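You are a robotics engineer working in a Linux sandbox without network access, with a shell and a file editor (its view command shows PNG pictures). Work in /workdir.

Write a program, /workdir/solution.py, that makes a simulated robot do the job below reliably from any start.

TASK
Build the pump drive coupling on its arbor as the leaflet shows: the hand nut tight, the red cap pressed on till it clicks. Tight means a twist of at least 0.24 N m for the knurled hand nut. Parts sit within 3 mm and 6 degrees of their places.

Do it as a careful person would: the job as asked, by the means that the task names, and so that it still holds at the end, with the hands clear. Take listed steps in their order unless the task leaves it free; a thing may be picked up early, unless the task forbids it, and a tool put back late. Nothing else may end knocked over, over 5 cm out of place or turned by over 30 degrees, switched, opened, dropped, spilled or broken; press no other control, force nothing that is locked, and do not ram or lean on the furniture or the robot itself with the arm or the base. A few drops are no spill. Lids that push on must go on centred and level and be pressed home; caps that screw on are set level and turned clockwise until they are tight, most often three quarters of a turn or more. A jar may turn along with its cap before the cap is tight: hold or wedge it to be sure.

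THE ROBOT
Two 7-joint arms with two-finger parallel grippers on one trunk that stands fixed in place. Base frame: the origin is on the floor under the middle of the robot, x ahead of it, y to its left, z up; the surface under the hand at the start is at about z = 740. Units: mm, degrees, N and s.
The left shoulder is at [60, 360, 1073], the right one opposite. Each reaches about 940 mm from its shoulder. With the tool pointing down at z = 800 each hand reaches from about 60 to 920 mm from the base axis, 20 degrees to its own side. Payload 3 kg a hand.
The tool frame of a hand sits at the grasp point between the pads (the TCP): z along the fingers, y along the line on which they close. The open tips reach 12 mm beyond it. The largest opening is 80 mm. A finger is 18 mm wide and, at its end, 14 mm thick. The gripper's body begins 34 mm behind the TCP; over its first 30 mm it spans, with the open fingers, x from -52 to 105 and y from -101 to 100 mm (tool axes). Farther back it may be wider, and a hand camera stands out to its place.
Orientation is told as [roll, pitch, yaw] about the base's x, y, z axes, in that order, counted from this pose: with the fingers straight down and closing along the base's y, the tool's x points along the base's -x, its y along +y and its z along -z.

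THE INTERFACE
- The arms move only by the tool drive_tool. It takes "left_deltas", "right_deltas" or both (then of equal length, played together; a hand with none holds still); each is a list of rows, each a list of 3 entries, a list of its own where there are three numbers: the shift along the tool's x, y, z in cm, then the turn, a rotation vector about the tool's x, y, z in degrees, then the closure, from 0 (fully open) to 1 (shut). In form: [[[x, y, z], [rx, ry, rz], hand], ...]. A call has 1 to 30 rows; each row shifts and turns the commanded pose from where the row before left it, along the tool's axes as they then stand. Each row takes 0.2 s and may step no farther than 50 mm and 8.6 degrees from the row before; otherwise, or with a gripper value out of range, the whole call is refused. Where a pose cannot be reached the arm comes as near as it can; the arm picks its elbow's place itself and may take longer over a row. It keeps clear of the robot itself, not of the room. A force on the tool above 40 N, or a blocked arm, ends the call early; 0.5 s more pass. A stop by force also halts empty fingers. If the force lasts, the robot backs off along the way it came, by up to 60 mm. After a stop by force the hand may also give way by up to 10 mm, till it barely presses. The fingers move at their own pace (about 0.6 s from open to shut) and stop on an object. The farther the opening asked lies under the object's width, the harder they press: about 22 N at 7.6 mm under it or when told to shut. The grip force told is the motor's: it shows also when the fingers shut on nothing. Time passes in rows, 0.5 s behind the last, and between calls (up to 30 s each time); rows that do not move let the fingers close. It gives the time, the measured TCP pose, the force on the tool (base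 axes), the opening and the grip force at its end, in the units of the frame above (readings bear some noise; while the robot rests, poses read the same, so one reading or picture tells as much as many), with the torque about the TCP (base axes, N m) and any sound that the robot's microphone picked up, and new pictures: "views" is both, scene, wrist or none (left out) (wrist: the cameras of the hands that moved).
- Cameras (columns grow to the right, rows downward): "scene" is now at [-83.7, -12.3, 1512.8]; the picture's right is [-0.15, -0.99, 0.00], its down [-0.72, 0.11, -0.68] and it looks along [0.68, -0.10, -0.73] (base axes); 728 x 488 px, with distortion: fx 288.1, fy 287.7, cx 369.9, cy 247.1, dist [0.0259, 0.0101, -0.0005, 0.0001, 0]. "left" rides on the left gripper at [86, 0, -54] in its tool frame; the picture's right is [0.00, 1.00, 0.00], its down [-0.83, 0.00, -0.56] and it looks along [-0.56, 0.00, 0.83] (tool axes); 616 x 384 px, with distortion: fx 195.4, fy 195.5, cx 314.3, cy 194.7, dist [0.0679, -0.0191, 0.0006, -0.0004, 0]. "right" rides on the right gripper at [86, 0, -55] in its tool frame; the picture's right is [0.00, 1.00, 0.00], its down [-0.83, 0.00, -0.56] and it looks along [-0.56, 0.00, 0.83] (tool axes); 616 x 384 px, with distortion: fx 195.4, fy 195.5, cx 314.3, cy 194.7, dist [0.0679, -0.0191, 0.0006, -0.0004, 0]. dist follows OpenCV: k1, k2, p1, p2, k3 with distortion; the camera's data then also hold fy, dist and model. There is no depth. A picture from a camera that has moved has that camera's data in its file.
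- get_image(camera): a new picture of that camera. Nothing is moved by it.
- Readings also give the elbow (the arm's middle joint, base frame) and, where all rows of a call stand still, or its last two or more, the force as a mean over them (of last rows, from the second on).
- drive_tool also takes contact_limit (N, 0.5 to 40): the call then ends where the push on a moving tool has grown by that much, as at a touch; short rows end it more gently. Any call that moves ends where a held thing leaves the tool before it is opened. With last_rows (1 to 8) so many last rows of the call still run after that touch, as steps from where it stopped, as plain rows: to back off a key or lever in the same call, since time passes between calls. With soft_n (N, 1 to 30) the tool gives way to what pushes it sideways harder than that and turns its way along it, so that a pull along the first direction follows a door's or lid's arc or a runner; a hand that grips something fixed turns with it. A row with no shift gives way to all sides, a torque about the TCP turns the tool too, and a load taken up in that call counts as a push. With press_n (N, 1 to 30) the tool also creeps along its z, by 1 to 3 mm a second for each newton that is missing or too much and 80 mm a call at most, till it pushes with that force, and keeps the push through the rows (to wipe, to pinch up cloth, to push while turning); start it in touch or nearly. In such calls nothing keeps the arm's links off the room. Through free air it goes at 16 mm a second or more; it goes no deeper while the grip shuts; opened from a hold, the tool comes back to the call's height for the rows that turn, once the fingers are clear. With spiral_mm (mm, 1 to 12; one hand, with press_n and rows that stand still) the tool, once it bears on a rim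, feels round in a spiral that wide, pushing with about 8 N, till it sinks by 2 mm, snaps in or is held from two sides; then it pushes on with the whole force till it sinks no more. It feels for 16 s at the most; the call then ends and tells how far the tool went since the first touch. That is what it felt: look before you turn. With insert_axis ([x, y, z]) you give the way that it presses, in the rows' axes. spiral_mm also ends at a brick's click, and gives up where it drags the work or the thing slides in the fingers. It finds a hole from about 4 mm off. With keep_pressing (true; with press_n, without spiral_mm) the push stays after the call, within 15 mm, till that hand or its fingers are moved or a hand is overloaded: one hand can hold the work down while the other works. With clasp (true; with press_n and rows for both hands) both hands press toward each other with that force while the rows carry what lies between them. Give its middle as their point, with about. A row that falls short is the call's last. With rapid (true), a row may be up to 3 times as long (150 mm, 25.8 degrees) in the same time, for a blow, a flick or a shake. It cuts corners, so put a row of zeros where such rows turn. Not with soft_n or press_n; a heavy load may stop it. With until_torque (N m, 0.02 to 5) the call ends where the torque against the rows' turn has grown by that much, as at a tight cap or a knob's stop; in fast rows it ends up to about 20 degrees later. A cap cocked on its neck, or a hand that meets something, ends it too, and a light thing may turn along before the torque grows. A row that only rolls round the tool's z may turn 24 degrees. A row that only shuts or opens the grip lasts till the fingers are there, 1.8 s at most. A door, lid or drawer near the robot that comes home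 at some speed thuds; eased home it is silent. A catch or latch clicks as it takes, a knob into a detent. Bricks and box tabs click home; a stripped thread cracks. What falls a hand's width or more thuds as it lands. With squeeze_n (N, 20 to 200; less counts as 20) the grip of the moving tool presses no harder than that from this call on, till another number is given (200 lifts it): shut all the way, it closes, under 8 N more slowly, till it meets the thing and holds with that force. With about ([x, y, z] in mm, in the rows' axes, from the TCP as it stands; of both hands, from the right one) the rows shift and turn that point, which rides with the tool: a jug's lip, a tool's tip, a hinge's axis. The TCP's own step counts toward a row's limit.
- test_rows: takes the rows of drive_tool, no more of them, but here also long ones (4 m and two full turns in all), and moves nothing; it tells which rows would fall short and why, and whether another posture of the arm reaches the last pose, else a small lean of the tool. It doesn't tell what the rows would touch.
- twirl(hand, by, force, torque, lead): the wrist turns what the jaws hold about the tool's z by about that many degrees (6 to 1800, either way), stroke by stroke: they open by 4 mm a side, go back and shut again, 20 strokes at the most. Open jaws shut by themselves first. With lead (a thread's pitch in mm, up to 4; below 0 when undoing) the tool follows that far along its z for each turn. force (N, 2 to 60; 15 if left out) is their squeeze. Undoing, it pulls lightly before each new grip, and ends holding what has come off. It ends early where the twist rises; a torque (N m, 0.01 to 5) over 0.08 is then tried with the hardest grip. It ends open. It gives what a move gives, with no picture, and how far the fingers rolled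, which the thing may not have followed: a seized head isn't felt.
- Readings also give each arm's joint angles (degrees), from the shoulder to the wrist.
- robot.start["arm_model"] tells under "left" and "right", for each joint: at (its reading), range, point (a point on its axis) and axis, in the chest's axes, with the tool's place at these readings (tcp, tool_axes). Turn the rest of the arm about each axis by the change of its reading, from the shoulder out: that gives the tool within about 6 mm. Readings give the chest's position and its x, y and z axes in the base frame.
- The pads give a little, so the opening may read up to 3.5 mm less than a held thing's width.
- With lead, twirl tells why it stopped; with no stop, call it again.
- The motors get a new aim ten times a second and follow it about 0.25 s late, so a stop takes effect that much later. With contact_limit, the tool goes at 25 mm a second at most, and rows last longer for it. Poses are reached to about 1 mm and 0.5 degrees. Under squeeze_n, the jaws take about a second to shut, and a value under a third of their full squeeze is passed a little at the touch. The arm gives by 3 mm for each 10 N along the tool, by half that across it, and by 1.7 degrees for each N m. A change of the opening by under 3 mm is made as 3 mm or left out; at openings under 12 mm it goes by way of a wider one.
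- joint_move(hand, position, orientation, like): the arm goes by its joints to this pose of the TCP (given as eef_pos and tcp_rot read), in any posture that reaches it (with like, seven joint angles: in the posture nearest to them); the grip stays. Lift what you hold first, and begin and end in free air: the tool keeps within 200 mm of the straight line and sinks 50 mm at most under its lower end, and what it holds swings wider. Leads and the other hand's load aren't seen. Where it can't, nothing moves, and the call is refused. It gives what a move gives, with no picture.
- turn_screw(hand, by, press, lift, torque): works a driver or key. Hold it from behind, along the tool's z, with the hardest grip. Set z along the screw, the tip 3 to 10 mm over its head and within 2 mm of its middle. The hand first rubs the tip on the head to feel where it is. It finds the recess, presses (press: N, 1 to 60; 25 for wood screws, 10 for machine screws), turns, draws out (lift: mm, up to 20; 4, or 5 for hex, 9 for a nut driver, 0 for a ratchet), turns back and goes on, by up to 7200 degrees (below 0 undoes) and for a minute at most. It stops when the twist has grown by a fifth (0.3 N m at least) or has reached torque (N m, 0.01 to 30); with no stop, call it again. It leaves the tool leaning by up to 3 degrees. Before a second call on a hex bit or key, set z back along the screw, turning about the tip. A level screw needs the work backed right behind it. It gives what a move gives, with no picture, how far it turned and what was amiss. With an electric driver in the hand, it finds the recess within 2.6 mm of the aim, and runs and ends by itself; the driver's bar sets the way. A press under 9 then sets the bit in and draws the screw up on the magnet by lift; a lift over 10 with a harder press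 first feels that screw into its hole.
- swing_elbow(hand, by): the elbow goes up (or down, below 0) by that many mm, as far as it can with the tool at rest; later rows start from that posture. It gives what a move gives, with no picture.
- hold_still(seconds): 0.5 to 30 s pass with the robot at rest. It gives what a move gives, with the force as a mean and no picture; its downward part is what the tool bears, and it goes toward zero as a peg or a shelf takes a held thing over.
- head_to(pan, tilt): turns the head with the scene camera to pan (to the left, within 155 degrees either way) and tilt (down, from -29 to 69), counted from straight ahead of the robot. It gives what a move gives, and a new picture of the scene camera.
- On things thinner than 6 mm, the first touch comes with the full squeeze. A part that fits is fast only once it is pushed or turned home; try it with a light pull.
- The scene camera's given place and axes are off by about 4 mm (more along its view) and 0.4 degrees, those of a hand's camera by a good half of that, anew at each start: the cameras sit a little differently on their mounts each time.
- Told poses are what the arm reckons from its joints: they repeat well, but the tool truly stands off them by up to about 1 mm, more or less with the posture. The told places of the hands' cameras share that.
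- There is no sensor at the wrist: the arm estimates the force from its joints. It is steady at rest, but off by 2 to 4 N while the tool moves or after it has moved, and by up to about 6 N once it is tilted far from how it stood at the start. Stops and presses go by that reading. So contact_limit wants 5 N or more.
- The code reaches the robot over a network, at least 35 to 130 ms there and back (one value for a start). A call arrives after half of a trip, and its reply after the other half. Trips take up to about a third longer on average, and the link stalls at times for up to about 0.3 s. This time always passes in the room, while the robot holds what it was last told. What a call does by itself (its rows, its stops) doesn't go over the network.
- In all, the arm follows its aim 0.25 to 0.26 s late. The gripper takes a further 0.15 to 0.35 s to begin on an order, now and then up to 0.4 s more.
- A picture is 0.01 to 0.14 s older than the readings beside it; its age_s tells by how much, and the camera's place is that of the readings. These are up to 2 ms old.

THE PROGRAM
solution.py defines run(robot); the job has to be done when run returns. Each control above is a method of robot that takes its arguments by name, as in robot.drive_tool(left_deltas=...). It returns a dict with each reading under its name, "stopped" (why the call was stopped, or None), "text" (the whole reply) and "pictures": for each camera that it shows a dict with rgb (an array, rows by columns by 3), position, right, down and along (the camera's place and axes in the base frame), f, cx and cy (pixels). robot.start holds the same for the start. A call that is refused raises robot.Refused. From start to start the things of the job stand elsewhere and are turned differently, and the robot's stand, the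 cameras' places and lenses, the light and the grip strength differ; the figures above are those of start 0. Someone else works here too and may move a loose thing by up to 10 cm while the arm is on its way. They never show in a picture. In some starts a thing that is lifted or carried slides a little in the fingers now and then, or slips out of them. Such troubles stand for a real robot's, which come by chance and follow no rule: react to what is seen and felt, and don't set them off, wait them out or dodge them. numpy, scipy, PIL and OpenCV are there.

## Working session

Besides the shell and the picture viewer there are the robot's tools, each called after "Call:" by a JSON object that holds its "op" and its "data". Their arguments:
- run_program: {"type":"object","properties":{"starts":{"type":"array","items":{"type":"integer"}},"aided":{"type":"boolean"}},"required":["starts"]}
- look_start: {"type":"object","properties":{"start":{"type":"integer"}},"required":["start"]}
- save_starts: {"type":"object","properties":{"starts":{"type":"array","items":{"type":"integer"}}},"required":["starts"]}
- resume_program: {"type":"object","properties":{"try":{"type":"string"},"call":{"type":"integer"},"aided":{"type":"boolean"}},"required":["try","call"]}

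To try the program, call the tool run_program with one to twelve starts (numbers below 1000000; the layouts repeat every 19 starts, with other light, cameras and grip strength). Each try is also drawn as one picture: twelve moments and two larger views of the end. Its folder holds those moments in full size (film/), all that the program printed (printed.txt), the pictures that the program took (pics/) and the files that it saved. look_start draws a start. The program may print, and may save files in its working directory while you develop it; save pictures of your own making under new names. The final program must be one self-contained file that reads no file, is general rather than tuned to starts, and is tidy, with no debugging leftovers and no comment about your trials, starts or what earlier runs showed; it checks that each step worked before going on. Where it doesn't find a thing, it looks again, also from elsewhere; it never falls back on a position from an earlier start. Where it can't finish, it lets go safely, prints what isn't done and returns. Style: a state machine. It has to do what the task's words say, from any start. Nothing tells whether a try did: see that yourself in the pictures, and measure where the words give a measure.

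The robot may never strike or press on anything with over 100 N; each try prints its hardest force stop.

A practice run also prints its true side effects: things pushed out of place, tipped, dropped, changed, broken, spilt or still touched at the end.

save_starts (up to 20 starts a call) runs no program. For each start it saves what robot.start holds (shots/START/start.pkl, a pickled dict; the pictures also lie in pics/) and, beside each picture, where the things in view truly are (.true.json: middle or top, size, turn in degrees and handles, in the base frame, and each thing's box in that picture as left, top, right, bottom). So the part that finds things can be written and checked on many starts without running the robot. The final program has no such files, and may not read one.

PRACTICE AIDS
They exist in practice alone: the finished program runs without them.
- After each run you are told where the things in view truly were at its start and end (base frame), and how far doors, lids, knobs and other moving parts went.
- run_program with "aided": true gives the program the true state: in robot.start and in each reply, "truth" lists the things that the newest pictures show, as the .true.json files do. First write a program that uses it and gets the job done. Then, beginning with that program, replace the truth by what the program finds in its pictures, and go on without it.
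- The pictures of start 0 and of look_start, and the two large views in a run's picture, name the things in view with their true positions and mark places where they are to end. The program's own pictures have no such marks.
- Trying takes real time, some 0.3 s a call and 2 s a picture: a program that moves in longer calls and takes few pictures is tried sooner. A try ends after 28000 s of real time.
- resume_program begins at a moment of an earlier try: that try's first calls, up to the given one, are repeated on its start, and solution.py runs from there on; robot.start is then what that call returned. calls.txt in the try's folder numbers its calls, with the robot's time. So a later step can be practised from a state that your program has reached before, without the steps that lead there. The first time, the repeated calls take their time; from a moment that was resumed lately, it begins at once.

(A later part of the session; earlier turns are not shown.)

```bash
cd /workdir; wc -l dev/p*.py; cat dev/p70_job.py
```

```text
   12 dev/p00_head.py
  233 dev/p10_geom.py
  101 dev/p20_models.py
  186 dev/p30_view.py
  284 dev/p40_find.py
  216 dev/p50_arm.py
  252 dev/p60_plan.py
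  722 dev/p70_job.py
   37 dev/pins.py
 2043 total


# ---------------------------------------------------------------- the job

NUT_TWIST = 0.26
NUT_DRAG = 2.0
PUMP_HUB_PLAY = 2.5
FIRM_SQUEEZE = 38.0
SURE = 0.6
PLAIN = 0.55
LOOKOUTS = [(470, 330), (710, 330), (710, 90), (470, 90)]


class Stuck(Exception):
    """The job can't go on."""


class Interrupted(Exception):
    """A move through free air ended early."""


class Tries(collections.Counter):
    """How often each step has been tried."""

    def count(self, what, most=np.inf):
        """Counts one more try, and gives the number of those before it."""
        if self[what] >= most:
            raise Stuck(f"{most} tries to {what} failed")
        self[what] += 1
        return self[what] - 1


class Job:
    """A state machine: each state does one step, checks it and returns the next state.

    tries counts the steps taken for the present part, seeking those taken since a hand last held it.
    """

    def __init__(self, robot):
        self.robot = robot
        self.arms = [Arm(robot, "left"), Arm(robot, "right")]
        self.arbor, self.calibrated, self.clicked, self.squeeze = None, False, False, 0.0
        self.tall, self.holders, self.loose, self.stack = [], [], [], []
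        self.views, self.refuted, self.fruitless = [], [], []
        self.fallen, self.unconfirmed = {}, []
        self.grasp = self.gripped = self.held = self.put = self.nut = None
        self.tries, self.seeking = Tries(), Tries()

    def run(self):
        state = self.find_arbor
        while state:
            note('STATE', state.__name__, self.kind and self.kind.name, self.arm.reply['time_s'])  # DBG
            try:
                state = state()
            except Interrupted:
                state = self.recover
            except Exception as reason:
                note('GIVE UP', __import__('traceback').format_exc())  # DBG
                state = self.give_up(reason)

    # ---- what is known

    @property
    def kind(self):
        """The kind of part that comes next."""
        return ORDER[len(self.stack)] if len(self.stack) < len(ORDER) else None

    def bodies(self, but=None):
        known = [self.arbor] + self.stack + self.tall + self.holders + self.loose
        return [body for body in known if body not in (but, None)]

    def fitted(self, kind):
        return [thing for thing in self.stack if thing.kind is kind]

    def places(self):
        """The poses that the next part may have when it is home."""
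        spots, yaw = [self.arbor.pose.p], self.arbor.pose.yaw
        if self.kind is PIN:
            spots = [self.stack[0].pose.out([*hole, 0]) for hole in HOLES]
        elif self.kind is BUSH:
            spots = [pin.pose.p for pin in self.fitted(PIN)]
        elif self.kind is PUMP_HUB:
            yaw += np.mean([wrap(heading(bush.pose.p - spots[0]) - yaw - HOLE_ANGLES[0], 90)
                            for bush in self.fitted(BUSH)])
        return [upright(*spot[:2], self.arbor.pose.p[2] + self.kind.seat, yaw) for spot in spots
                if all(norm((spot - other.pose.p)[:2]) > 15 for other in self.fitted(self.kind))]

    def place(self):
        """The place that the present part is bound for."""
        return min(self.places(), key=lambda place: norm(place.p - self.put.place.p))

    def host(self):
        """The part that takes the present one, or None if the arbor does."""
        return min(self.fitted({PIN: DRIVE_HUB, BUSH: PIN}.get(self.kind)), default=None,
                   key=lambda thing: norm(thing.pose.p - self.put.place.p))

    def holding(self):
        return self.grasp.holds(self.arm.width)

    def rise(self):
        """How far the held part is above its place."""
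        return (self.arm.pose * self.held).p[2] - self.put.place.p[2]

    def credit(self, thing):
        """How far to believe in a thing: the less, the more often the hand has come for it in vain."""
        return 0.7 ** sum(other.kind is thing.kind and norm(other.centre - thing.centre) < 15 for other in self.refuted)

    def tried_in_vain(self, grasp):
        """Tells whether the hand has failed to get down to a grasp much like this one."""
        aim = grasp.aim
        return any(arm is grasp.arm and norm(other.p - aim.p) < 8 and abs(other.yaw - aim.yaw) < 12
                   and abs(other.tilt - aim.tilt) < 3 for arm, other in self.fruitless)

    def shift_arbor(self, pose):
        change = pose * self.arbor.pose.inverse()
        for thing in self.stack:
            thing.pose = change * thing.pose
        self.arbor.pose = self.arm.arbor = pose

    def register(self, view, part):
        """Moves the arbor and all on it to where this view shows them."""
        start = upright(*self.arbor.pose.p[:2], BENCH, self.arbor.pose.yaw)
        fit = fit_model([view], ARBOR.solids, start, [3, 3, 0.5, 0, 0, 0.3], self.bodies(self.arbor) + [part],
                        (7, 5, 3, 2, 1.5, 1.5))
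        note('  register', fit.pose.p - self.arbor.pose.p, fit.support, fit.count)  # DBG
        if fit.support > 0.45 and fit.count > 40:
            self.shift_arbor(fit.pose)

    # ---- moving about

    def way_to(self, arm, aim):
        """Aims from where the hand is, up, across and down to this aim; None if there is no way."""
        start, end = (point.at_height(max(point.p[2], TRAVEL)) for point in (arm.aim, aim))
        across = route(arm, start, end, self.tall)
        if across:
            way = [start] + across + [aim]
            if clearance(arm.elbow_path(way), self.tall, 2 * ELBOW_ROOM) > ELBOW_ROOM:
                return way
            note('  elbow refused', aim.p, aim.yaw, aim.tilt)  # DBG
        return None

    def can_go(self, arm, aim):
        self.use(arm)
        way = self.way_to(arm, aim)
        return bool(way) and arm.reaches(way)

    def glide(self, *aims, **options):
        """Moves the working hand through free air."""
        if self.arm.move(*aims, rest=2, **options):
            raise Interrupted

    def go(self, aim):
        way = self.way_to(self.arm, aim)
        if not way:
            raise Interrupted
        self.glide(*way)

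    def park(self):
        """Takes the working hand home; if the elbow is in the way, the arm is first set right in the open."""
        arm = self.arm
        if norm(arm.aim.p - arm.home.p) > 1:
            halts = [arm.home] if self.way_to(arm, arm.home) else [Aim([500, 100 * arm.side, 1100], 0), arm.home]
            for halt in halts:
                self.glide(*self.way_to(arm, halt) or [arm.aim.at_height(max(arm.aim.p[2], TRAVEL)), halt])
                arm.untwist()

    def use(self, arm):
        """Makes this the working arm, and takes the other one out of its way."""
        if arm is not self.arm:
            self.park()
            self.arm = arm
            if arm.arbor:
                self.shift_arbor(arm.arbor)

    def straighten(self):
        """Lets the working arm start afresh from home if its elbow has wandered far."""
        if abs(self.arm.joints[2]) > 40:
            self.park()

    # ---- looking

    def look_round(self, round_number):
        """Pictures of the bench from both hands; each round takes them from other places."""
        shift, yaw = [(0, 0), (-45, 20), (-20, -20), (-70, 0)][round_number % 4]
        views = []
        self.straighten()
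        for arm in sorted(self.arms, key=lambda arm: arm is not self.arm):
            self.use(arm)
            arm.closure = 0.0
            for x, y in LOOKOUTS[::(-1) ** round_number]:
                aim = Aim([x + shift, (y + shift / 2) * arm.side, 950], yaw * arm.side)
                if self.way_to(arm, aim):
                    self.go(aim)
                    views.append(arm.look())
        return views

    def look_about(self, spot):
        """Pictures of a spot from close by, from each side that the nearer hand can get to."""
        arm, views = self.arms[int(spot[1] < 0)], []
        self.use(arm)
        arm.closure = 0.0
        for yaw in arm.easy_yaw(spot) + np.array([-135, -45, 45, 135]):
            for back, height in itertools.product((50, 130, 210), (BENCH + 120, TRAVEL)):
                aim = Aim(spot - back * flat(yaw), yaw).at_height(height)
                if arm.strain(aim) < 8 and room_above(arm, aim, (80,), self.bodies()) > 10 and self.can_go(arm, aim):
                    self.go(aim)
                    views.append(arm.look())
                    break
        return views

    def search(self, kind, views, area, fallen=False, close=False):
        """The things of this kind that the views show in an area, the likeliest first."""
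        rests = [turned(kind, range(0, 180, 10 if kind is PIN else 15) if lean == 90 or kind is RACK else [0], lean)
                 for lean in (kind.leans if fallen else [0])]
        if kind is WASHER:
            rests.append([kind.resting().raised(STAND.height)])
        bodies = self.bodies()
        spots = free_spots(area, 3 if kind.radius < 40 else 6, bodies, fallen)
        tries = 3 + ORDER[len(self.stack):].count(kind) + 2 * (kind is PIN)
        things = [Thing(kind, fit.pose, fit.support) for fit in find(views, kind, spots, rests, bodies, tries, close)]
        for thing in things:
            thing.support *= self.credit(thing)
        return sorted(things, key=lambda thing: -thing.support)

    # ---- states: finding things

    def find_arbor(self):
        round_number = self.tries.count("find the arbor and the leaflet", 3)
        self.arbor, self.tall = None, []
        for arm in self.arms:
            self.arm = arm
            self.glide(arm.aim.at_height(arm.home.p[2]), arm.home)
        self.views = self.look_round(round_number)
        fits = find(self.views, ARBOR, free_spots((400, 900, -400, 400), 6, []), [turned(ARBOR, range(-90, 90, 15))])
        if not fits:
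            return self.find_arbor
        self.arbor = Thing(ARBOR, fits[0].pose, margin=1)
        x, y, _ = self.arbor.pose.p
        fits = find(self.views, LEAFLET, free_spots((x + 90, x + 330, y - 280, y + 280), 6, []),
                    [[upright(0, 0, 0, yaw) for yaw in range(-12, 13, 3)]], [self.arbor])
        if not fits:
            return self.find_arbor
        leaflet = Thing(LEAFLET, fits[0].pose, margin=8)
        self.tall = [leaflet] + find_walls(self.views, self.arbor.pose.p, [self.arbor, leaflet])
        return self.calibrate

    def calibrate(self):
        """Corrects each hand's camera by looking at the bare arbor from three sides."""
        self.tries.count("calibrate the cameras", 3)
        for arm in sorted(self.arms, key=lambda arm: arm is not self.arm):
            self.use(arm)
            above, views = self.arbor.pose.p + (ARBOR_TIP + 38) * UP, []
            for yaw in (0, 90, 180):
                (self.glide if views else self.go)(Aim(above, -arm.side * yaw))
                views.append(arm.look())
            fit = fit_model(views, ARBOR.solids, self.arbor.pose, [10, 10, 0.7, 0, 0, 3],
                            reaches=(9, 7, 5, 3, 2, 1.5, 1.5), mount_slack=[3, 3, 3, 0.3, 0.3, 0.3])
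            note('  calib', fit.pose.p, fit.pose.yaw, fit.support, fit.mount)  # DBG
            if fit.support < 0.4:
                return self.calibrate
            arm.mount = fit.mount
            self.shift_arbor(fit.pose)
            for view in self.views:
                if view.white is arm.white:
                    view.correct(arm.mount)
            self.views += views[::2]
        self.tall[0].pose = fit_at_rest(self.views, LEAFLET, self.tall[0].pose, shift=10).pose
        self.calibrated = True
        return self.take_stock

    def survey(self):
        """Takes new pictures of the bench; from the second time on also round the arbor and where the part fell."""
        self.robot.seen = {}; self.robot.tag = 'sv'  # DBG
        round_number = self.seeking.count("find the part where a hand can take it", 8)
        self.views = self.look_round(1 + round_number)
        if round_number:
            self.views += self.look_about(self.arbor.pose.p)
            if self.kind in self.fallen:
                self.views += self.look_about(self.fallen[self.kind])
        return self.take_stock

    def take_stock(self):
        """Finds the loose parts and their holders in the newest round of pictures."""
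        stands = [holder for holder in self.holders if holder.kind is STAND]
        self.holders, self.loose = [], []
        x, y, _ = self.arbor.pose.p
        area = (x - 375, x + 390, y - 615, y + 560)
        wanted = collections.Counter(ORDER[len(self.stack):])

        def candidates(kind):
            found = [] if kind in self.fallen else self.search(kind, self.views, area)
            if sum(thing.support > 0.55 for thing in found) < wanted[kind]:
                found = self.search(kind, self.views, area, fallen=True)
            return found

        self.holders += self.search(RACK, self.views, area)[:1]
        for kind in (DRIVE_HUB, PUMP_HUB, BUSH, CAP):
            if wanted[kind]:
                self.loose += candidates(kind)[:wanted[kind]]
        brass = [candidates(kind) for kind in (COLLAR, NUT) if wanted[kind]]
        pairs = [pair for pair in itertools.product(*filter(None, brass))
                 if len(pair) < 2 or norm(pair[0].centre - pair[1].centre) > NUT.radius]
        self.loose += max(pairs, key=lambda pair: sum(thing.support for thing in pair), default=[])
        for washer in candidates(WASHER)[:1] if wanted[WASHER] else []:
            self.loose.append(washer)
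            if abs(washer.pose.p[2] - BENCH - STAND.height) < 2:
                stands = [Thing(STAND, fit_stand(self.views, washer), margin=0.5)]
        self.holders += stands
        if wanted[PIN]:
            self.loose += candidates(PIN)[:wanted[PIN]]
        dbg_stock(self); self.robot.tag = ''  # DBG
        return self.choose

    def study(self):
        """Looks from several sides at a part that lies or is in doubt; each new look asks for less proof."""
        part = self.grasp.part
        proof = max(0.25, 0.43 - 0.06 * self.seeking.count("make the part out", 12))
        self.robot.tag = 'st'  # DBG
        views = self.look_about(part.centre)
        self.robot.tag = ''  # DBG
        part.studied = True
        if views:
            self.loose.remove(part)
            x, y, _ = part.centre
            found = self.search(part.kind, views, (x - 30, x + 30, y - 30, y + 30), fallen=True, close=True)[:1]
            for thing in found: note('  study', thing.centre - part.centre, thing.lean, thing.pose.R[:, 2], thing.support, dbg_truth(self, thing.pose))  # DBG
            if found and found[0].support > proof * self.credit(found[0]):
                found[0].studied = True
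                self.loose += found
            else:
< truncated lines 342-432 >
...w that, it is set down to be taken anew."""
        if not self.holding():
            return self.lost
        if self.grasp.makeshift or self.grasp.part.suspect:
            return self.stage
        options = ranked_puts(self.arm, self.kind, self.held, self.places(), self.bodies())
        for _, put in itertools.islice(options, 25):
            if self.can_go(self.arm, put.aim(self.held, put.drop)):
                note('  put', put.yaw, put.aim(self.held).tilt, put.drop, 'cost', _)  # DBG
                self.put = put
                self.go(put.aim(self.held).at_height(TRAVEL))
                return self.align
        return self.stage

    def stage(self):
        """Sets the part down, so that it can be looked at and taken anew."""
        if not self.holding():
            return self.lost
        self.tries.count("get a hold that suits the place", 12)
        self.loose.append(self.set_down())
        return self.choose

    def set_down(self):
        """Lays the held part on a free spot of the bench, and gives it as it should lie there."""
        arm, kind, bodies = self.arm, self.kind, self.bodies()

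        def options():
            for spot in grid(range(400, 600, 30), range(-240, 241, 30), BENCH):
                room = clearance(spot[None], bodies, 150) - kind.radius
                cost = 20 * crowding(room / 5 - 3) + abs(spot[1]) / 40
                for yaw in arm.easy_yaw(spot) + 45 * arm.side + np.arange(-180, 181, 45):
                    put = bench_put(self.grasp, self.held, spot, yaw)
                    sideways = abs(wrap(yaw - heading(spot - arm.shoulder), 180))
                    yield cost + sideways / 10 + arm.strain(put.aim(self.held)), put

        for _, put in itertools.islice(cheapest_first(options(), lambda put: crowding(
                put_room(arm, kind, self.held, put, bodies))), 25):
            if self.can_go(arm, put.aim(self.held, put.drop)):
                self.go(put.aim(self.held, 30))
                low = put.aim(self.held, put.drop - 0.5)
                break
        else:
            low = arm.aim.at_height(BENCH + finger_depth(arm.aim.tilt))
        note('  set down', low.p, low.yaw, low.tilt)  # DBG
        arm.move(low, step=5, free=False, contact_limit=7)
        part = Thing(kind, arm.pose * self.held, support=0.5)
        self.fallen[kind] = part.centre
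        self.let_go()
        return part

    def let_go(self):
        self.arm.open_to(self.arm.width + 11, rest=1)
        self.held = None
        self.arm.move(self.arm.aim.raised(40), step=10, rest=2)

    def lost(self):
        """The part has left the fingers; over its place it may have fallen home."""
        print(f"The {self.kind.name} has slipped out of the fingers; looking for it.")
        self.held, self.fallen[self.kind] = None, self.arm.pose.p
        self.tries.count("keep hold of the part", 12)
        self.glide(self.arm.aim.at_height(max(self.arm.aim.p[2], TRAVEL)))
        over_place = self.put and norm((self.arm.pose.p - self.put.place.p)[:2]) < 40
        return self.inspect if over_place else self.survey

    def recover(self):
        """Goes on after a move that ended early."""
        if self.held and not self.holding():
            return self.lost
        print("A move ended early; planning anew.")
        self.tries.count("get through without a touch", 4)
        if self.held:
            return self.carry
        self.park()
        return self.screw if self.nut else self.survey if self.calibrated else self.find_arbor

    # ---- states: putting it on

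    def align(self):
        """Holds the part just over its place and measures both; a pin in doubt also higher up, clear of the arbor."""
        arm, kind = self.arm, self.kind
        if self.tries.count("set the part on its place", 23) % 4 == 3:
            return self.stage
        if arm.move(self.put.aim(self.held, min(kind.hover, self.rise() + 8)), step=10, rest=2, contact_limit=8):
            arm.move(arm.aim.raised(12), step=10, rest=2)
        if not self.holding():
            return self.lost
        self.robot.note = dict(kind=kind.name, held=(self.held.p, self.held.R), mount=arm.mount, white=arm.white, world=[(b.kind.name, b.pose.p, b.pose.R) for b in [self.arbor] + self.stack]); self.robot.tag = 'align'  # DBG
        view = arm.look()
        self.robot.note = dict(mount=arm.mount, white=arm.white); self.robot.tag = ''  # DBG
        self.register(view, Body(kind.solids, arm.pose * self.held))
        fit = find_in_hand(view, kind, self.held, self.bodies())
        if kind is NUT and find_in_hand(view, kind, kind.reversed(self.held), self.bodies()).support > fit.support:
            note('  upside down')  # DBG
            return self.stage
        if kind is PIN and (fit.support < SURE or norm(fit.pose.p - self.held.p) > 4):
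            note('  doubt', fit.pose.p - self.held.p, fit.support)  # DBG
            self.glide(arm.aim.raised(70), step=20)
            self.robot.note = dict(kind=kind.name, held=(self.held.p, self.held.R), mount=arm.mount, white=arm.white, world=[(b.kind.name, b.pose.p, b.pose.R) for b in [self.arbor] + self.stack]); self.robot.tag = 'clear'  # DBG
            fit = find_in_hand(arm.look(), kind, self.held, self.bodies())
            self.robot.note = dict(mount=arm.mount, white=arm.white); self.robot.tag = ''  # DBG
        note('  inhand', upright(0, 0, 0, arm.aim.yaw).into((arm.pose * fit.pose).p - (arm.pose * self.held).p), rotvec(fit.pose.R @ self.held.R.T)[1], fit.support, fit.count, dbg_truth(self, arm.pose * fit.pose))  # DBG
        if fit.support > 0.4:
            self.held = fit.pose
        host = self.host()
        if host:
            others = self.bodies(host) + [Body(kind.solids, view.hand * self.held)]
            fit = fit_model([view], host.kind.solids, host.pose, [0.7, 0.7, 0.2, 0, 0, 1], others, (3, 2, 1.5, 1.5))
            note('  host', fit.pose.p - host.pose.p, fit.pose.yaw - host.pose.yaw, fit.support, fit.count)  # DBG
            if fit.support > 0.4:
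                host.pose = fit.pose
        self.put.place = self.place()
        if kind.period:
            self.put.yaw += wrap(self.put.place.yaw - (self.put.aim(self.held).pose * self.held).yaw, kind.period)
        if put_room(arm, kind, self.held, self.put, self.bodies()) < -2:
            return self.carry
        self.glide(self.put.aim(self.held, self.rise()), step=10)
        return self.insert

    def insert(self):
        """Lowers the part and feels for its way. A pin that stops too high or too low is not let go: it would tip."""
        arm, put = self.arm, self.put
        arm.sounds, felt = "", []
        slid = max(0.0, (arm.pose * self.gripped).p[2] - (arm.pose * self.held).p[2] - 2)
        while self.rise() > put.drop + 2.5:
            before = self.rise()
            arm.move(arm.aim.raised((put.drop or -1.5) - slid - before), step=2.5, free=False, contact_limit=7)
            note('  down', round(self.rise(), 1), arm.force, (arm.pose * self.held).p[:2] - put.place.p[:2])  # DBG
            if not self.holding():
                return self.lost
            if before - self.rise() < 1.5 and self.rise() > put.drop + 2.5:
                if felt and felt[-1] - self.rise() < 5:
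                    return self.stage if self.kind is PIN else self.align
                felt.append(self.rise())
                arm.press(8, spiral_mm=3)
                note('  spiral', round(self.rise(), 1), arm.force, (arm.pose * self.held).p[:2] - put.place.p[:2])  # DBG
        if self.kind is PIN and self.rise() < -4:
            return self.stage
        return {CAP: self.press_cap, PUMP_HUB: self.take_up_play}.get(self.kind, self.release)

    def take_up_play(self):
        """Turns the pump hub back through its play on the bushes, since the nut will drag it clockwise."""
        aim = self.arm.aim
        back = np.clip(wrap(self.arbor.pose.yaw + NUT_DRAG - self.put.place.yaw, 90), 0, PUMP_HUB_PLAY)
        self.arm.move(Aim(aim.p, aim.yaw + back, aim.tilt), rest=2, free=False)
        note('  play', back, self.arm.force, self.arm.torque)  # DBG
        return self.release

    def press_cap(self):
        for force in (10, 14):
            if "snap" not in self.arm.sounds:
                self.arm.press(force)
                note('  press', self.rise(), self.arm.sounds)  # DBG
        self.clicked = "snap" in self.arm.sounds
        return self.release

    def release(self):
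        self.let_go()
        return self.inspect

    def seated(self, pose):
        """Fits the present part at this pose or above it: in one picture if that is plain, else in several."""
        kind, home = self.kind, self.arbor.pose.inverse() * pose
        views, fits = [], []
        for look in (lambda: [self.arm.look()], lambda: self.look_about(pose.p)):
            for view in look():
                self.register(view, Body(kind.solids, self.arbor.pose * home))
                views.append(view)
                fits.append(fits_along_seat(view, kind, self.arbor.pose * home, self.bodies()))
            best = best_of_all_views(views, kind, fits, self.bodies())
            note('  seat', len(views), best.support, best.count)  # DBG
            if best.support > (0.72 if kind is PIN else PLAIN):
                break
        note('  inspect', best.pose.p - pose.p, best.pose.yaw - pose.yaw, best.support, best.count, dbg_truth(self, best.pose))  # DBG
        return best

    def inspect(self):
        """Checks that the part sits where it belongs; one that sits too high or upside down is taken again."""
        kind, fit = self.kind, self.seated(self.place())
        if kind is NUT and fit.support < PLAIN:
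            overturned = self.seated(NUT.reversed(self.place().raised(NUT_HOME - NUT.seat)))
            fit = max(fit, overturned, key=lambda fit: fit.support)
        if fit.support < (0.57 if kind is PIN else 0.42):
            self.fallen[kind] = fit.pose.p
            return self.survey
        too_high = fit.pose.p[2] - self.place().p[2]
        if kind is CAP and not self.clicked and too_high < 8:
            return self.push_cap
        if too_high > 3.5 or lean_of(fit.pose):
            self.loose.append(Thing(kind, fit.pose, studied=True))
            return self.choose
        part = Thing(kind, fit.pose.raised(-too_high), margin=1)
        if kind is NUT:
            self.nut = part
            return self.screw
        return self.next_after(part)

    def next_after(self, part):
        """Takes a part as done, and gives the state that begins with the next one."""
        self.stack.append(part)
        self.nut, self.tries, self.seeking = None, Tries(), Tries()
        return self.choose

    def push_cap(self):
        """Presses the cap on with the tips of the shut fingers."""
        arm, top = self.arm, self.place().p + CAP.height * UP
        force = 20 + 7 * self.tries.count("make the cap click", 2)
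        arm.closure = 1.0
        self.go(Aim(top + 28 * UP, arm.easy_yaw(top)))
        arm.move(arm.aim.raised(-18), step=2.5, free=False, contact_limit=6)
        arm.press(force)
        self.clicked = "snap" in arm.sounds
        note('  push', arm.pose.p - top, arm.force, arm.sounds)  # DBG
        arm.move(arm.aim.raised(40), step=10, rest=2)
        arm.open_to(40)
        return self.inspect

    # ---- states: the nut

    def nut_gap(self):
        return self.nut.pose.p[2] - self.arbor.pose.p[2] - NUT_HOME

    def stroke(self, angle, brisk=False, **options):
        """Grips the nut, turns it clockwise and lets go; gives the angle turned."""
        arm, nut = self.arm, self.nut
        start = Aim(nut.pose.p + (NUT.tips[0] + finger_depth(0)) * UP, arm.easy_yaw(nut.pose.p) + angle / 2)
        arm.closure = 1 - (NUT.grip + 14) / 80
        if norm((arm.aim.p - start.p)[:2]) > 5 or abs(arm.aim.tilt) > 3:
            self.go(start.raised(40))
        arm.move(start.at_height(arm.aim.p[2]), start, rest=1)
        arm.open_to(0)
        self.squeeze = arm.squeeze
        if not self.holding():
            arm.open_to(NUT.grip + 14)
            raise Stuck("the nut does not sit on its thread")
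        room = max(0.0, self.nut_gap())
        end = Aim(start.p - min(room, THREAD_PITCH * angle / 360) * UP, start.yaw - angle)
        if brisk:
            arm.flick(angle)
        else:
            arm.move(end, free=False, **options)
        angle = start.yaw - arm.aim.yaw
        note('  stroke', angle, nut.pose.p[2] - BENCH, arm.width, arm.force, arm.torque)  # DBG
        pull = np.clip(0.06 * arm.force, -0.6, 0.6) * [1, 1, 0]
        nut.pose = nut.pose.shifted(pull - min(room, THREAD_PITCH * angle / 360) * UP)
        arm.open_to(NUT.grip + 14)
        return angle

    def screw(self):
        """Runs the nut down its thread."""
        while self.nut_gap() > 0.1:
            self.stroke(220)
        return self.tighten

    def tighten(self):
        """Turns the nut till the fingers slip on it; a weak grip adds brisk turns, which bite harder on the knurl."""
        self.tries.count("tighten the nut", 6)
        self.stroke(150)
        for _ in range(int((FIRM_SQUEEZE - self.squeeze) / 5)):
            self.stroke(144, brisk=True)
        return self.check_nut

    def check_nut(self):
        """Checks that the nut twice stands against the asked twist, and sees that it is down."""
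        stands = (angle for angle in range(60, 120, 10) if self.stroke(angle, until_torque=NUT_TWIST) < angle - 8)
        tight = len(list(itertools.islice(stands, 2))) == 2
        self.glide(self.arm.aim.raised(40), step=10)
        fit = self.seated(self.place().raised(NUT_HOME - NUT.seat))
        note('  nut', tight, fit.pose.p - self.arbor.pose.p, fit.support, dbg_truth(self, fit.pose))  # DBG
        if fit.pose.p[2] - self.arbor.pose.p[2] > NUT.seat - 2:
            self.nut = None
            self.loose.append(Thing(NUT, fit.pose, studied=True, suspect=True))
            return self.choose
        if fit.pose.p[2] - self.arbor.pose.p[2] > NUT_HOME + 2.5:
            self.nut.pose = fit.pose
            return self.screw
        if not tight and self.tries["tighten the nut"] < 4:
            return self.tighten
        if not tight:
            self.unconfirmed.append("the nut is down, but the fingers slip on it below the asked twist")
        return self.next_after(self.nut)

    # ---- the end

    def finish(self):
        self.park()
        print(f"Not done: {'; '.join(self.unconfirmed)}." if self.unconfirmed else "The coupling is built.")

    def give_up(self, reason):
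        try:
            if self.held and self.holding():
                self.set_down()
            self.park()
        except (Interrupted, self.robot.Refused):
            print("The hand could not be taken clear.")
        if self.kind:
            print(f"Not done: {', '.join(kind.name for kind in ORDER[len(self.stack):])} ({reason}).")


def run(robot):
    robot = Spy(robot)  # DBG
    Job(robot).run()
```

```bash
cd /workdir; cat dev/p50_arm.py; sed -n 535,570p runs/061_start190/calls.txt | cut -c1-330
```

```text
# ---------------------------------------------------------------- the arms

UPPER_ARM, FOREARM = 327.0, 393.0


class Aim:
    """A tool pose as place, yaw and tilt. The yaw counts whole turns, so it tells the wrist's way."""

    def __init__(self, p, yaw, tilt=0.0):
        self.p, self.yaw, self.tilt = np.array(p, float), float(yaw), float(tilt)

    @property
    def pose(self):
        return Pose(self.p, attitude(self.yaw, self.tilt))

    def shifted(self, shift):
        return Aim(self.p + shift, self.yaw, self.tilt)

    def raised(self, height):
        return self.shifted(height * UP)

    def at_height(self, z):
        return self.raised(z - self.p[2])

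    def toward(self, other, share):
        return Aim(self.p + share * (other.p - self.p), self.yaw + share * (other.yaw - self.yaw),
                   self.tilt + share * (other.tilt - self.tilt))


class Arm:
    """One arm: keeps track of its commanded pose and turns aims into rows."""

    def __init__(self, robot, name):
        self.robot, self.name = robot, name
        self.side = 1 if name == "left" else -1
        self.shoulder = np.array([60.0, 360.0 * self.side, 1073.0])
        self.mount, self.white, self.arbor = np.zeros(6), None, None
        self.closure, self.sounds = 0.0, ""
        self.home = Aim([600, 370 * self.side, 1280], 0)
        self.model = robot.start["arm_model"][name]
        self.chest = Pose(robot.start["chest position"], np.transpose(robot.start["chest axes"]))
        self.aim = Aim(np.zeros(3), 0.0)
        self.read(robot.start)
        self.adopt(self.pose)

    def read(self, reply):
        self.reply = reply  # DBG
        self.pose = Pose(reply[self.name + "_eef_pos"],
                         Rotation.from_euler("xyz", reply[self.name + "_tcp_rot"], degrees=True).as_matrix()
                         @ FINGERS_DOWN)
        self.force = np.array(reply[self.name + "_ft_force"], float)
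        self.torque = np.array(reply[self.name + "_ft_torque"], float)  # DBG
        self.width = float(reply[self.name + "_width"])
        self.squeeze = float(reply[self.name + "_finger_force"])
        self.joints = np.array(reply[self.name + "_joint angles"], float)
        self.sounds += str(reply.get("heard") or "")
        return reply

    def adopt(self, pose):
        """Takes this as the commanded pose."""
        self.command = pose
        yaw = self.aim.yaw + wrap(heading(pose.R[:, 1]) - 90 - self.aim.yaw)
        tilt = np.degrees(np.arctan2(-pose.R[:, 2] @ flat(yaw), -pose.R[2, 2]))
        self.aim = Aim(pose.p, yaw, tilt)
        self.doubt = 1.0

    def plan_rows(self, aims, step):
        poses, start = [], self.aim
        for aim in aims:
            swing = np.hypot(aim.yaw - start.yaw, aim.tilt - start.tilt)
            count = int(np.ceil(max(norm(aim.p - start.p) / step, swing / 7.4, 1e-6 * (aim is aims[-1]))))
            shares = np.arange(1, count + 1) / count
            if step > 20 and norm(aim.p - start.p) > 20:
                shares = np.r_[0.4 / count, shares[:-1], 1 - 0.3 / count, 1]
            poses += [start.toward(aim, share) for share in shares]
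            start = aim
        return poses

    def row(self, start, end):
        return [(start.into(end.p) / 10).tolist(), rotvec(start.R.T @ end.R).tolist(), float(self.closure)]

    def drive(self, rows, **options):
        return self.read(self.robot.drive_tool(**{self.name + "_deltas": rows}, **options))

    def still(self, count):
        return [self.row(self.command, self.command)] * count

    def move(self, *aims, step=44.0, rest=0, free=True, **options):
        """Goes through the aims; gives the reason why it didn't get there, or None. free: nothing pushes the hand."""
        askew = rotvec(self.command.R.T @ self.aim.pose.R)
        if norm(askew) > 1:
            count = int(norm(askew) // 8) + 1
            self.drive([[[0.0, 0.0, 0.0], (askew / count).tolist(), float(self.closure)]] * count)
            self.command = Pose(self.command.p, self.aim.pose.R)
        waypoints = self.plan_rows(aims, step) + [aims[-1]] * rest
        for first in range(0, len(waypoints), 30):
            batch = waypoints[first:first + 30]
            poses = [self.command] + [aim.pose for aim in batch]
            stopped = self.drive([self.row(a, b) for a, b in zip(poses, poses[1:])], **options)["stopped"]
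            if not stopped and self.distance(batch[-1]) > 9:
                stopped = "the arm fell short"
                note('  SHORT', self.pose.p - batch[-1].p, self.distance(batch[-1]))  # DBG
            if stopped:
                self.aim = min(batch, key=self.distance)
                self.adopt(Pose(self.pose.p, self.aim.pose.R) if "row's line" in stopped else self.pose)
                return stopped
            self.doubt += 0.01 + (0.0006 * norm(poses[-1].p - poses[0].p)) ** 2
            self.aim, self.command = batch[-1], poses[-1]
        if free:
            self.doubt += self.distance(self.aim) > 4
            if self.distance(self.aim) > 4: note('  off', self.pose.p - self.aim.p, self.distance(self.aim))  # DBG
            gain = self.doubt / (self.doubt + 0.12)
            self.doubt *= 1 - gain
            self.command = Pose(self.command.p + gain * (self.pose.p - self.command.p),
                                turn(0.6 * gain * rotvec(self.pose.R @ self.command.R.T)) @ self.command.R)
        return None

    def distance(self, aim):
        """How far the hand is from an aim, in mm and degrees together."""
        return norm(aim.p - self.pose.p) + norm(rotvec(aim.pose.R.T @ self.pose.R))

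    def reaches(self, aims):
        """Asks the robot whether the arm can follow these aims."""
        steps, start = [], self.aim
        for aim in aims:
            count = int(abs(aim.yaw - start.yaw) // 45) + 1
            steps += [start.toward(aim, (k + 1) / count).pose for k in range(count)]
            start = aim
        rows = [self.row(a, b) for a, b in zip([self.command] + steps, steps)]
        try:
            return "every row is in reach" in self.robot.test_rows(**{self.name + "_deltas": rows})["text"]
        except self.robot.Refused:
            return False

    def elbow_path(self, aims):
        """Where the elbow's two joints pass on the way through the aims, if the joints move as little as they can."""
        model, joints, path = self.model, self.joints, []
        for aim in self.plan_rows(aims, 60.0):
            link, points, axes = self.chest, [], []
            for point, axis, angle in zip(model["point"], model["axis"], joints - model["at"]):
                points.append(link.out(point))
                axes.append(link.R @ axis)
                rotation = turn(angle * np.array(axis))
                link = link * Pose(point - rotation @ point, rotation)
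            tool = link * Pose(model["tcp"], np.transpose(model["tool_axes"]))
            slopes = np.vstack([np.cross(axes, tool.p - points).T / 1000, np.transpose(axes)])
            error = np.r_[np.degrees(aim.p - tool.p) / 1000, rotvec(aim.pose.R @ tool.R.T)]
            joints = joints + slopes.T @ np.linalg.solve(slopes @ slopes.T + 1e-4 * np.eye(6), error)
            path += points[2:4]

    def untwist(self):
        """Takes out the twist that the upper arm gathers on its ways; the hand is high up, with no yaw or tilt."""
        for _ in range(4):
            if abs(self.joints[2]) > 24:
                like = self.joints + self.joints[2] * np.array([1, 0, -1, 0, 0, 0, 0])
                self.read(self.robot.joint_move(hand=self.name, position=self.aim.p.tolist(),
                                                orientation=[0.0, 0.0, 0.0], like=like.tolist()))
                self.aim = Aim(self.aim.p, 0)
                self.adopt(self.pose)
                note('  untwist', self.joints)  # DBG

    def open_to(self, width, rest=0, **options):
        self.closure = float(np.clip(1 - width / 80.0, 0, 1))
        return self.drive(self.still(1 + rest), **options)

    def press(self, force, **options):
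        """Pushes straight down with this force."""
        self.drive(self.still(5), press_n=force, insert_axis=(self.command.R.T @ -UP).tolist(), **options)
        self.adopt(self.pose)

    def flick(self, angle):
        """Rolls the tool clockwise as fast as the wrist may."""
        count = int(np.ceil(angle / 24))
        self.drive([[[0.0, 0.0, 0.0], [0.0, 0.0, angle / count], self.closure]] * count)
        self.adopt(self.pose)

    def look(self):
        reply = self.robot.get_image(camera=self.name)
        view = View(reply["pictures"][self.name], self.pose, self.width, self.mount, self.white)
        self.white = view.white
        return view

    def wrist(self, aim):
        """The frame of the wrist's bend at this aim, with z along its axis."""
        axis = aim.pose.R[:, 2]
        inward = (self.shoulder - aim.p) * [1, 1, 0]
        inward -= axis * (inward @ axis)
        inward /= norm(inward)
        across = axis[[1, 2, 0]] * inward[[2, 0, 1]] - axis[[2, 0, 1]] * inward[[1, 2, 0]]
        return Pose(aim.p - 207 * axis + 88 * inward, np.array([axis, inward, across]).T)

    def easy_yaw(self, spot):
        """The yaw at this spot that leaves the wrist as much turn one way as the other."""
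        return heading(spot - self.shoulder) - 45 * self.side

    def kink(self, aim):
        """The cost of a wrist that is straight or bent backward, where the arm would swing its elbow wide."""
        reach = self.wrist(aim).p - self.shoulder
        span = norm(reach)
        dip = np.arccos(min(1.0, (span ** 2 + FOREARM ** 2 - UPPER_ARM ** 2) / (2 * span * FOREARM)))
        cosine, sine, _ = flat(np.degrees(dip - np.arcsin(reach[2] / span)) + 12)
        ahead, aside, up = attitude(aim.yaw - heading(reach), aim.tilt)[:, 2]
        inward = -sine * ahead - cosine * up
        return 100 * max(0.0, 0.27 - np.hypot(max(inward, 0), aside)) + 30 * max(0.0, 0.25 - inward)

    def strain(self, aim):
        """How awkward an aim is for this arm: endless where it is out of reach."""
        stretch = norm(self.wrist(aim).p - self.shoulder)
        roll = abs(aim.yaw - self.easy_yaw(aim.p))
        if not 220 < stretch < UPPER_ARM + FOREARM - 2.5 or roll > 162:
            return np.inf
        return ((roll / 100) ** 4 + max(0.0, stretch - 640) / 12 + max(0.0, 100 - self.side * aim.p[1]) / 150
                + self.kink(aim))


535 1202.0 s drive_tool
536 1203.2 s drive_tool
537 1209.7 s drive_tool
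538 1210.7 s drive_tool
539 1212.6 s drive_tool
540 1219.1 s drive_tool
541 1220.1 s drive_tool
542 1226.2 s drive_tool
543 1227.9 s drive_tool
544 1232.7 s drive_tool
545 1233.8 s drive_tool
546 1238.8 s drive_tool
547 1240.6 s drive_tool
548 1242.4 s drive_tool
549 1243.5 s drive_tool
550 1248.5 s drive_tool
551 1250.2 s drive_tool
552 1251.4 s drive_tool
553 1252.5 s drive_tool
554 1254.7 s drive_tool
555 1256.3 s drive_tool
556 1258.1 s drive_tool
557 1259.3 s drive_tool
558 1263.0 s drive_tool
559 1264.7 s drive_tool
560 1265.6 s drive_tool
561 1266.7 s drive_tool
562 1267.9 s drive_tool
563 1269.5 s drive_tool
564 1270.6 s drive_tool
565 1271.8 s drive_tool
566 1273.5 s drive_tool
567 1273.5 s get_image
568 1278.8 s drive_tool
569 1278.9 s test_rows
570 1282.5 s drive_tool
```

```bash
cd /workdir; ls runs/061_start190 | head -30; grep -c flick runs/061_start190/log.txt; grep -h -A8 'STATE tighten' runs/05[89]*/log.txt runs/061*/log.txt | grep -E 'stroke|STATE tighten|passed' | cut -c1-120 | head -150
```

```text
calls.txt
film
film.png
log.txt
pics
printed.txt
solution.py
v004_r_.pkl
v006_r_.pkl
v008_r_.pkl
v010_r_.pkl
v013_l_.pkl
v015_l_.pkl
v017_l_.pkl
v019_l_.pkl
v021_l_.pkl
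v023_l_.pkl
v025_l_.pkl
v029_r_.pkl
v031_r_.pkl
v033_r_.pkl
v039_l_st.pkl
v042_l_st.pkl
v045_l_st.pkl
v048_l_st.pkl
v052_r_.pkl
v054_r_.pkl
v062_r_sv.pkl
v064_r_sv.pkl
v066_r_sv.pkl
0
STATE tighten nut 774.8
  stroke 150.0 96.14 35.1 [-0.1 -0.8  0.8] [ 0.19 -0.07  0.1 ]
  stroke 143.44 96.14 35.1 [-1.2  0.1  0.4] [-0.08 -0.15  0.38]
  stroke 144.14 96.14 35.1 [0.1 0.  1. ] [ 0.19 -0.13  0.39]
  stroke 144.14 96.14 34.8 [ 0.3 -0.2  1.4] [0.42 0.05 0.06]
  stroke 8.94 96.14 34.6 [ 2.  -1.6  0.6] [ 0.05  0.21 -0.1 ]
STATE tighten nut 1038.8
  stroke 150.0 96.05 34.4 [ 1.6 -0.9  0.4] [-0.19  0.24 -0.09]
  stroke 143.66 96.05 35.3 [ 2.4 -0.8 -1. ] [0.15 0.28 0.14]
  stroke 143.85 96.05 34.9 [ 1.9  0.8 -4.2] [-0.08  0.26  0.15]
  stroke 8.25 96.05 34.4 [-0.8 -2.5 -0.4] [-0.23  0.01  0.01]
  stroke 12.64 96.05 34.4 [-2.3 -2.1  1.2] [ 0.06 -0.13  0.29]
STATE tighten nut 956.6
  stroke 150.0 96.39 34.2 [-0.6 -1.8  1. ] [0.34 0.06 0.21]
  stroke 143.96 96.39 35.1 [ 1.7 -2.1  2.1] [0.23 0.32 0.18]
  stroke 144.05 96.39 35.1 [0.4 0.6 1.7] [0.   0.01 0.19]
  stroke 144.15 96.39 35.4 [ 1.6  0.8 -1. ] [0.08 0.16 0.03]
  stroke 27.65 96.39 34.5 [2.5 1.  1.1] [0.23 0.17 0.21]
STATE tighten nut 820.4
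  stroke 150.0 95.97 34.6 [ 0.9 -0.8  1.2] [ 0.35  0.14 -0.04]
  stroke 143.51 95.97 35.0 [ 0.2 -0.5  0.9] [0.07 0.32 0.23]
  stroke 144.1 95.97 34.3 [-1.8 -3.4 -0.1] [ 0.36  0.32 -0.1 ]
  stroke 144.1 95.97 34.3 [-3.4 -3.7 -0.3] [0.45 0.19 0.05]
  stroke 12.99 95.97 34.3 [ 2.8 -1.3  1.4] [ 0.38  0.15 -0.07]
STATE tighten nut 812.5
  stroke 150.0 96.27 35.0 [-3.   1.1  0.7] [-0.01 -0.2   0.  ]
  stroke 144.13 96.27 34.7 [-2.4 -2.7  0.4] [ 0.14 -0.35 -0.16]
  stroke 144.01 96.27 34.4 [-3.7 -1.3  1.8] [ 0.27 -0.05 -0.2 ]
  stroke 1.29 96.27 35.3 [ 0.1 -2.6  0.7] [ 0.13  0.05 -0.61]
  stroke 1.58 96.27 35.3 [ 1.1 -1.6  0.3] [ 0.38 -0.26 -0.34]
STATE tighten nut 880.2
  stroke 150.0 96.12 34.7 [-1.7  0.6  1.7] [ 0.06 -0.27  0.11]
  stroke 143.12 96.12 35.0 [-1.8 -0.9  2.3] [-0.1  -0.23  0.04]
  stroke 2.12 96.12 34.1 [-3.6 -1.3  2.7] [ 0.18 -0.33  0.32]
  stroke 7.32 96.12 34.1 [-1.5 -0.3  1. ] [-0.01 -0.84  0.08]
STATE tighten nut 985.2
  stroke 150.0 96.06 35.1 [-2.1 -2.2 -1.8] [0.3  0.06 0.6 ]
  stroke 0.85 96.06 34.0 [ 1.5 -0.4 -0.5] [0.01 0.06 0.05]
  stroke 6.94 96.06 34.0 [-1.6 -3.4  1.8] [0.25 0.21 0.25]
STATE tighten nut 775.7
  stroke 150.0 95.92 34.9 [ 1.1 -1.2  0.7] [ 0.16 -0.07  0.24]
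  stroke 143.98 95.92 34.6 [-1.3  1.1 -0.6] [ 0.19 -0.25 -0.07]
  stroke 143.79 95.92 34.9 [-1.4  0.3  0.6] [ 0.06 -0.19  0.16]
  stroke 144.09 95.92 35.2 [-3.   0.5  0.6] [ 0.13 -0.2   0.13]
  stroke 1.2 95.92 35.0 [0.5 0.  0.6] [-0.06 -0.28  0.  ]
  stroke 70.0 95.92 35.4 [ 1.5 -0.6 -0.1] [ 0.   -0.18  0.18]
STATE tighten nut 1064.6
  stroke 150.0 96.33 34.6 [-2.2 -3.4  0.6] [ 0.53 -0.21  0.07]
  stroke 143.55 96.33 35.3 [-3.1 -1.3  0.6] [ 0.66 -0.14  0.31]
  stroke 144.05 96.33 34.9 [-4.9 -1.4  0.3] [ 0.36 -0.31  0.3 ]
  stroke 10.45 96.33 34.6 [-1.2 -2.6  0.7] [ 0.4  -0.34  0.34]
  stroke 15.14 96.33 34.6 [-1.  -2.2  1.2] [ 0.48 -0.09  0.07]
STATE tighten nut 932.8
  stroke 150.0 96.13 35.1 [ 1.6 -3.1  1. ] [ 0.01 -0.18  0.16]
  stroke 143.9 96.13 34.3 [ 1.4 -3.1  0.3] [ 0.27 -0.27  0.02]
  stroke 144.18 96.13 34.7 [ 0.7 -3.6  2. ] [ 0.34 -0.12 -0.06]
  stroke 144.17 96.13 35.1 [3.4 0.  1.1] [ 0.25 -0.16  0.01]
  stroke 6.96 96.13 35.5 [-0.2 -0.1  0.1] [ 0.03  0.06 -0.05]
STATE tighten nut 911.6
  stroke 150.0 96.12 34.8 [ 0.9  0.7 -0.9] [0.01 0.15 0.39]
  stroke 8.47 96.12 34.1 [-0.8 -0.2 -0.6] [-0.17 -0.3  -0.15]
  stroke 2.67 96.12 34.3 [-2.3 -3.2  2.8] [-0.25  0.5  -0.31]
STATE tighten nut 1126.2
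  stroke 150.0 96.22 35.0 [-0.3  0.3  0.3] [-0.22 -0.08  0.19]
  stroke -0.12 96.22 34.2 [-1.1  0.4  1.6] [-0.2   0.44 -0.03]
  stroke 3.99 96.22 34.0 [-0.3  1.4  1.6] [-0.01 -0.2  -0.2 ]
STATE tighten nut 832.2
  stroke 150.0 96.25 34.4 [0.1 0.6 1.5] [ 0.03 -0.01  0.42]
  stroke 143.99 96.25 35.0 [-0.3 -0.1  0.8] [-0.08  0.01 -0.04]
  stroke 143.89 96.25 35.3 [-1.1 -0.9  0.6] [ 0.27 -0.03 -0.12]
  stroke 143.99 96.25 35.3 [-2.2 -0.5  2.3] [-0.03 -0.15 -0.06]
  stroke 2.79 96.25 34.2 [0.2 0.8 1.2] [0.09 0.22 0.05]
STATE tighten nut 921.9
  stroke 150.0 95.97 35.1 [-0.7  0.2 -0.5] [0.03 0.21 0.59]
  stroke 1.16 95.97 34.0 [-1.2 -1.8  1.9] [0.33 0.5  0.2 ]
  stroke 6.75 95.97 34.0 [ 1.1 -0.6  0.1] [ 0.11 -0.27  0.11]
STATE tighten nut 907.8
  stroke 150.0 95.78 34.8 [ 0.4  0.7 -1. ] [-0.16 -0.02  0.58]
  stroke 9.05 95.78 34.1 [ 0.9  1.  -0.3] [ 0.05 -0.24 -0.22]
  stroke 13.95 95.78 34.1 [-1.9 -0.1 -0.2] [ 0.1  -0.62 -0.01]
STATE tighten nut 775.6
  stroke 150.0 96.32 35.3 [-2.4  1.1  0.8] [ 0.08 -0.13  0.32]
  stroke 143.45 96.32 34.2 [-1.7  1.7  0.2] [ 0.11 -0.11  0.31]
  stroke 143.86 96.32 34.2 [0.3 0.8 1. ] [ 0.69 -0.08  0.36]
  stroke 12.86 96.32 34.2 [-2.2 -1.4  0.8] [ 0.28 -0.47  0.22]
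  stroke 2.26 96.32 35.3 [-3.  -0.5  1.1] [ 0.49 -0.21  0.  ]
STATE tighten nut 928.2
  stroke 150.0 96.09 34.6 [-0.4  0.7  0.1] [-0.14 -0.08  0.16]
  stroke 0.18 96.09 34.6 [0.  1.6 0.5] [-0.1  -0.21 -0.16]
  stroke -0.21 96.09 33.9 [-1.3 -1.4  2.1] [ 0.07 -0.29  0.36]
STATE tighten nut 779.6
  stroke 150.0 96.01 34.6 [-0.1  0.2  0.2] [-0.14 -0.15  0.49]
  stroke 9.68 96.01 34.2 [ 0.8 -0.9  0. ] [0.1  0.33 0.07]
  stroke 2.98 96.01 35.0 [-0.8  0.   1.2] [-0.12  0.16 -0.37]
STATE tighten nut 1044.6
  stroke 150.0 95.83 35.3 [-0.9  0.6 -0.6] [ 0.51 -0.17  0.27]
  stroke 143.55 95.83 35.3 [ 0.2 -0.5  0.1] [0.22 0.19 0.33]
  stroke 143.85 95.83 35.1 [-0.5  1.2  0.1] [ 0.21 -0.01  0.28]
  stroke 144.05 95.83 34.9 [-0.6  0.4 -1.8] [ 0.21 -0.03  0.  ]
  stroke 10.26 95.83 34.6 [-1.6 -2.4  0.4] [0.1  0.17 0.25]
STATE tighten nut 1220.1
  stroke 150.0 95.77 34.4 [-3.7 -0.1  0.7] [-0.2   0.01  0.37]
  stroke 144.17 95.77 35.2 [-1.8  2.3  0.7] [-0.09 -0.11  0.02]
   [552] stopped in row 4 (right hand): F passed its limit at 40 N (the readings are from after the stop); the commanded
  stroke 44.18 95.77 34.8 [ 0.1 -0.6  1. ] [ 0.19 -0.15  0.  ]
  stroke 143.88 95.77 35.2 [-0.7 -0.7  0.6] [ 0.04 -0.09  0.29]
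  stroke 1.88 95.77 34.4 [-1.7 -0.7  1.6] [ 0.06 -0.37  0.2 ]
STATE tighten nut 933.3
  stroke 150.0 95.81 35.1 [-1.1 -2.2  1.3] [-0.09 -0.16  0.48]
  stroke 1.06 95.81 34.1 [-1.7 -2.5  1.5] [-0.04  0.07  0.14]
  stroke 7.15 95.81 34.2 [-1.2 -2.7  2.5] [ 0.06 -0.05  0.4 ]
STATE tighten nut 774.4
  stroke 150.0 95.97 34.5 [-1.9 -2.2  1.4] [ 0.31 -0.07  0.64]
  stroke 10.01 95.97 34.0 [ 0.4 -1.5  0.9] [ 0.22  0.28 -0.14]
  stroke 14.31 95.97 34.0 [-1.9 -1.8  4.7] [0.42 0.28 0.21]
```

```bash
cd /workdir; cat runs/061_start190/printed.txt | tail -12; grep -l "passed its limit" runs/05[4-9]*/log.txt runs/06*/log.txt; grep -h "passed its limit" runs/05[4-9]*/log.txt runs/06*/log.txt | cut -c1-200; ls runs | tail -50 | tr '\n' ' '
```

```text
The drive hub has slipped out of the fingers; looking for it.
The drive hub has slipped out of the fingers; looking for it.
The bush has slipped out of the fingers; looking for it.
The coupling is built.
runs/061_start190/log.txt
   [552] stopped in row 4 (right hand): F passed its limit at 40 N (the readings are from after the stop); the commanded pose is now the measured one
051_start173 051_start174 052_start175 052_start176 052_start177 052_start178 052_start179 052_start180 052_start181 052_start182 052_start183 052_start184 052_start185 052_start186 053_start95 054_start175 055_start93 056_start142 057_start93 058_start175 059_start144 059_start150 059_start155 059_start175 059_start176 059_start177 059_start179 059_start181 059_start184 059_start93 060_start144 060_start155 060_start175 060_start176 060_start177 060_start179 060_start181 060_start184 061_start108 061_start126 061_start146 061_start179 061_start180 061_start184 061_start187 061_start188 061_start189 061_start190 061_start191 061_start192 
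```

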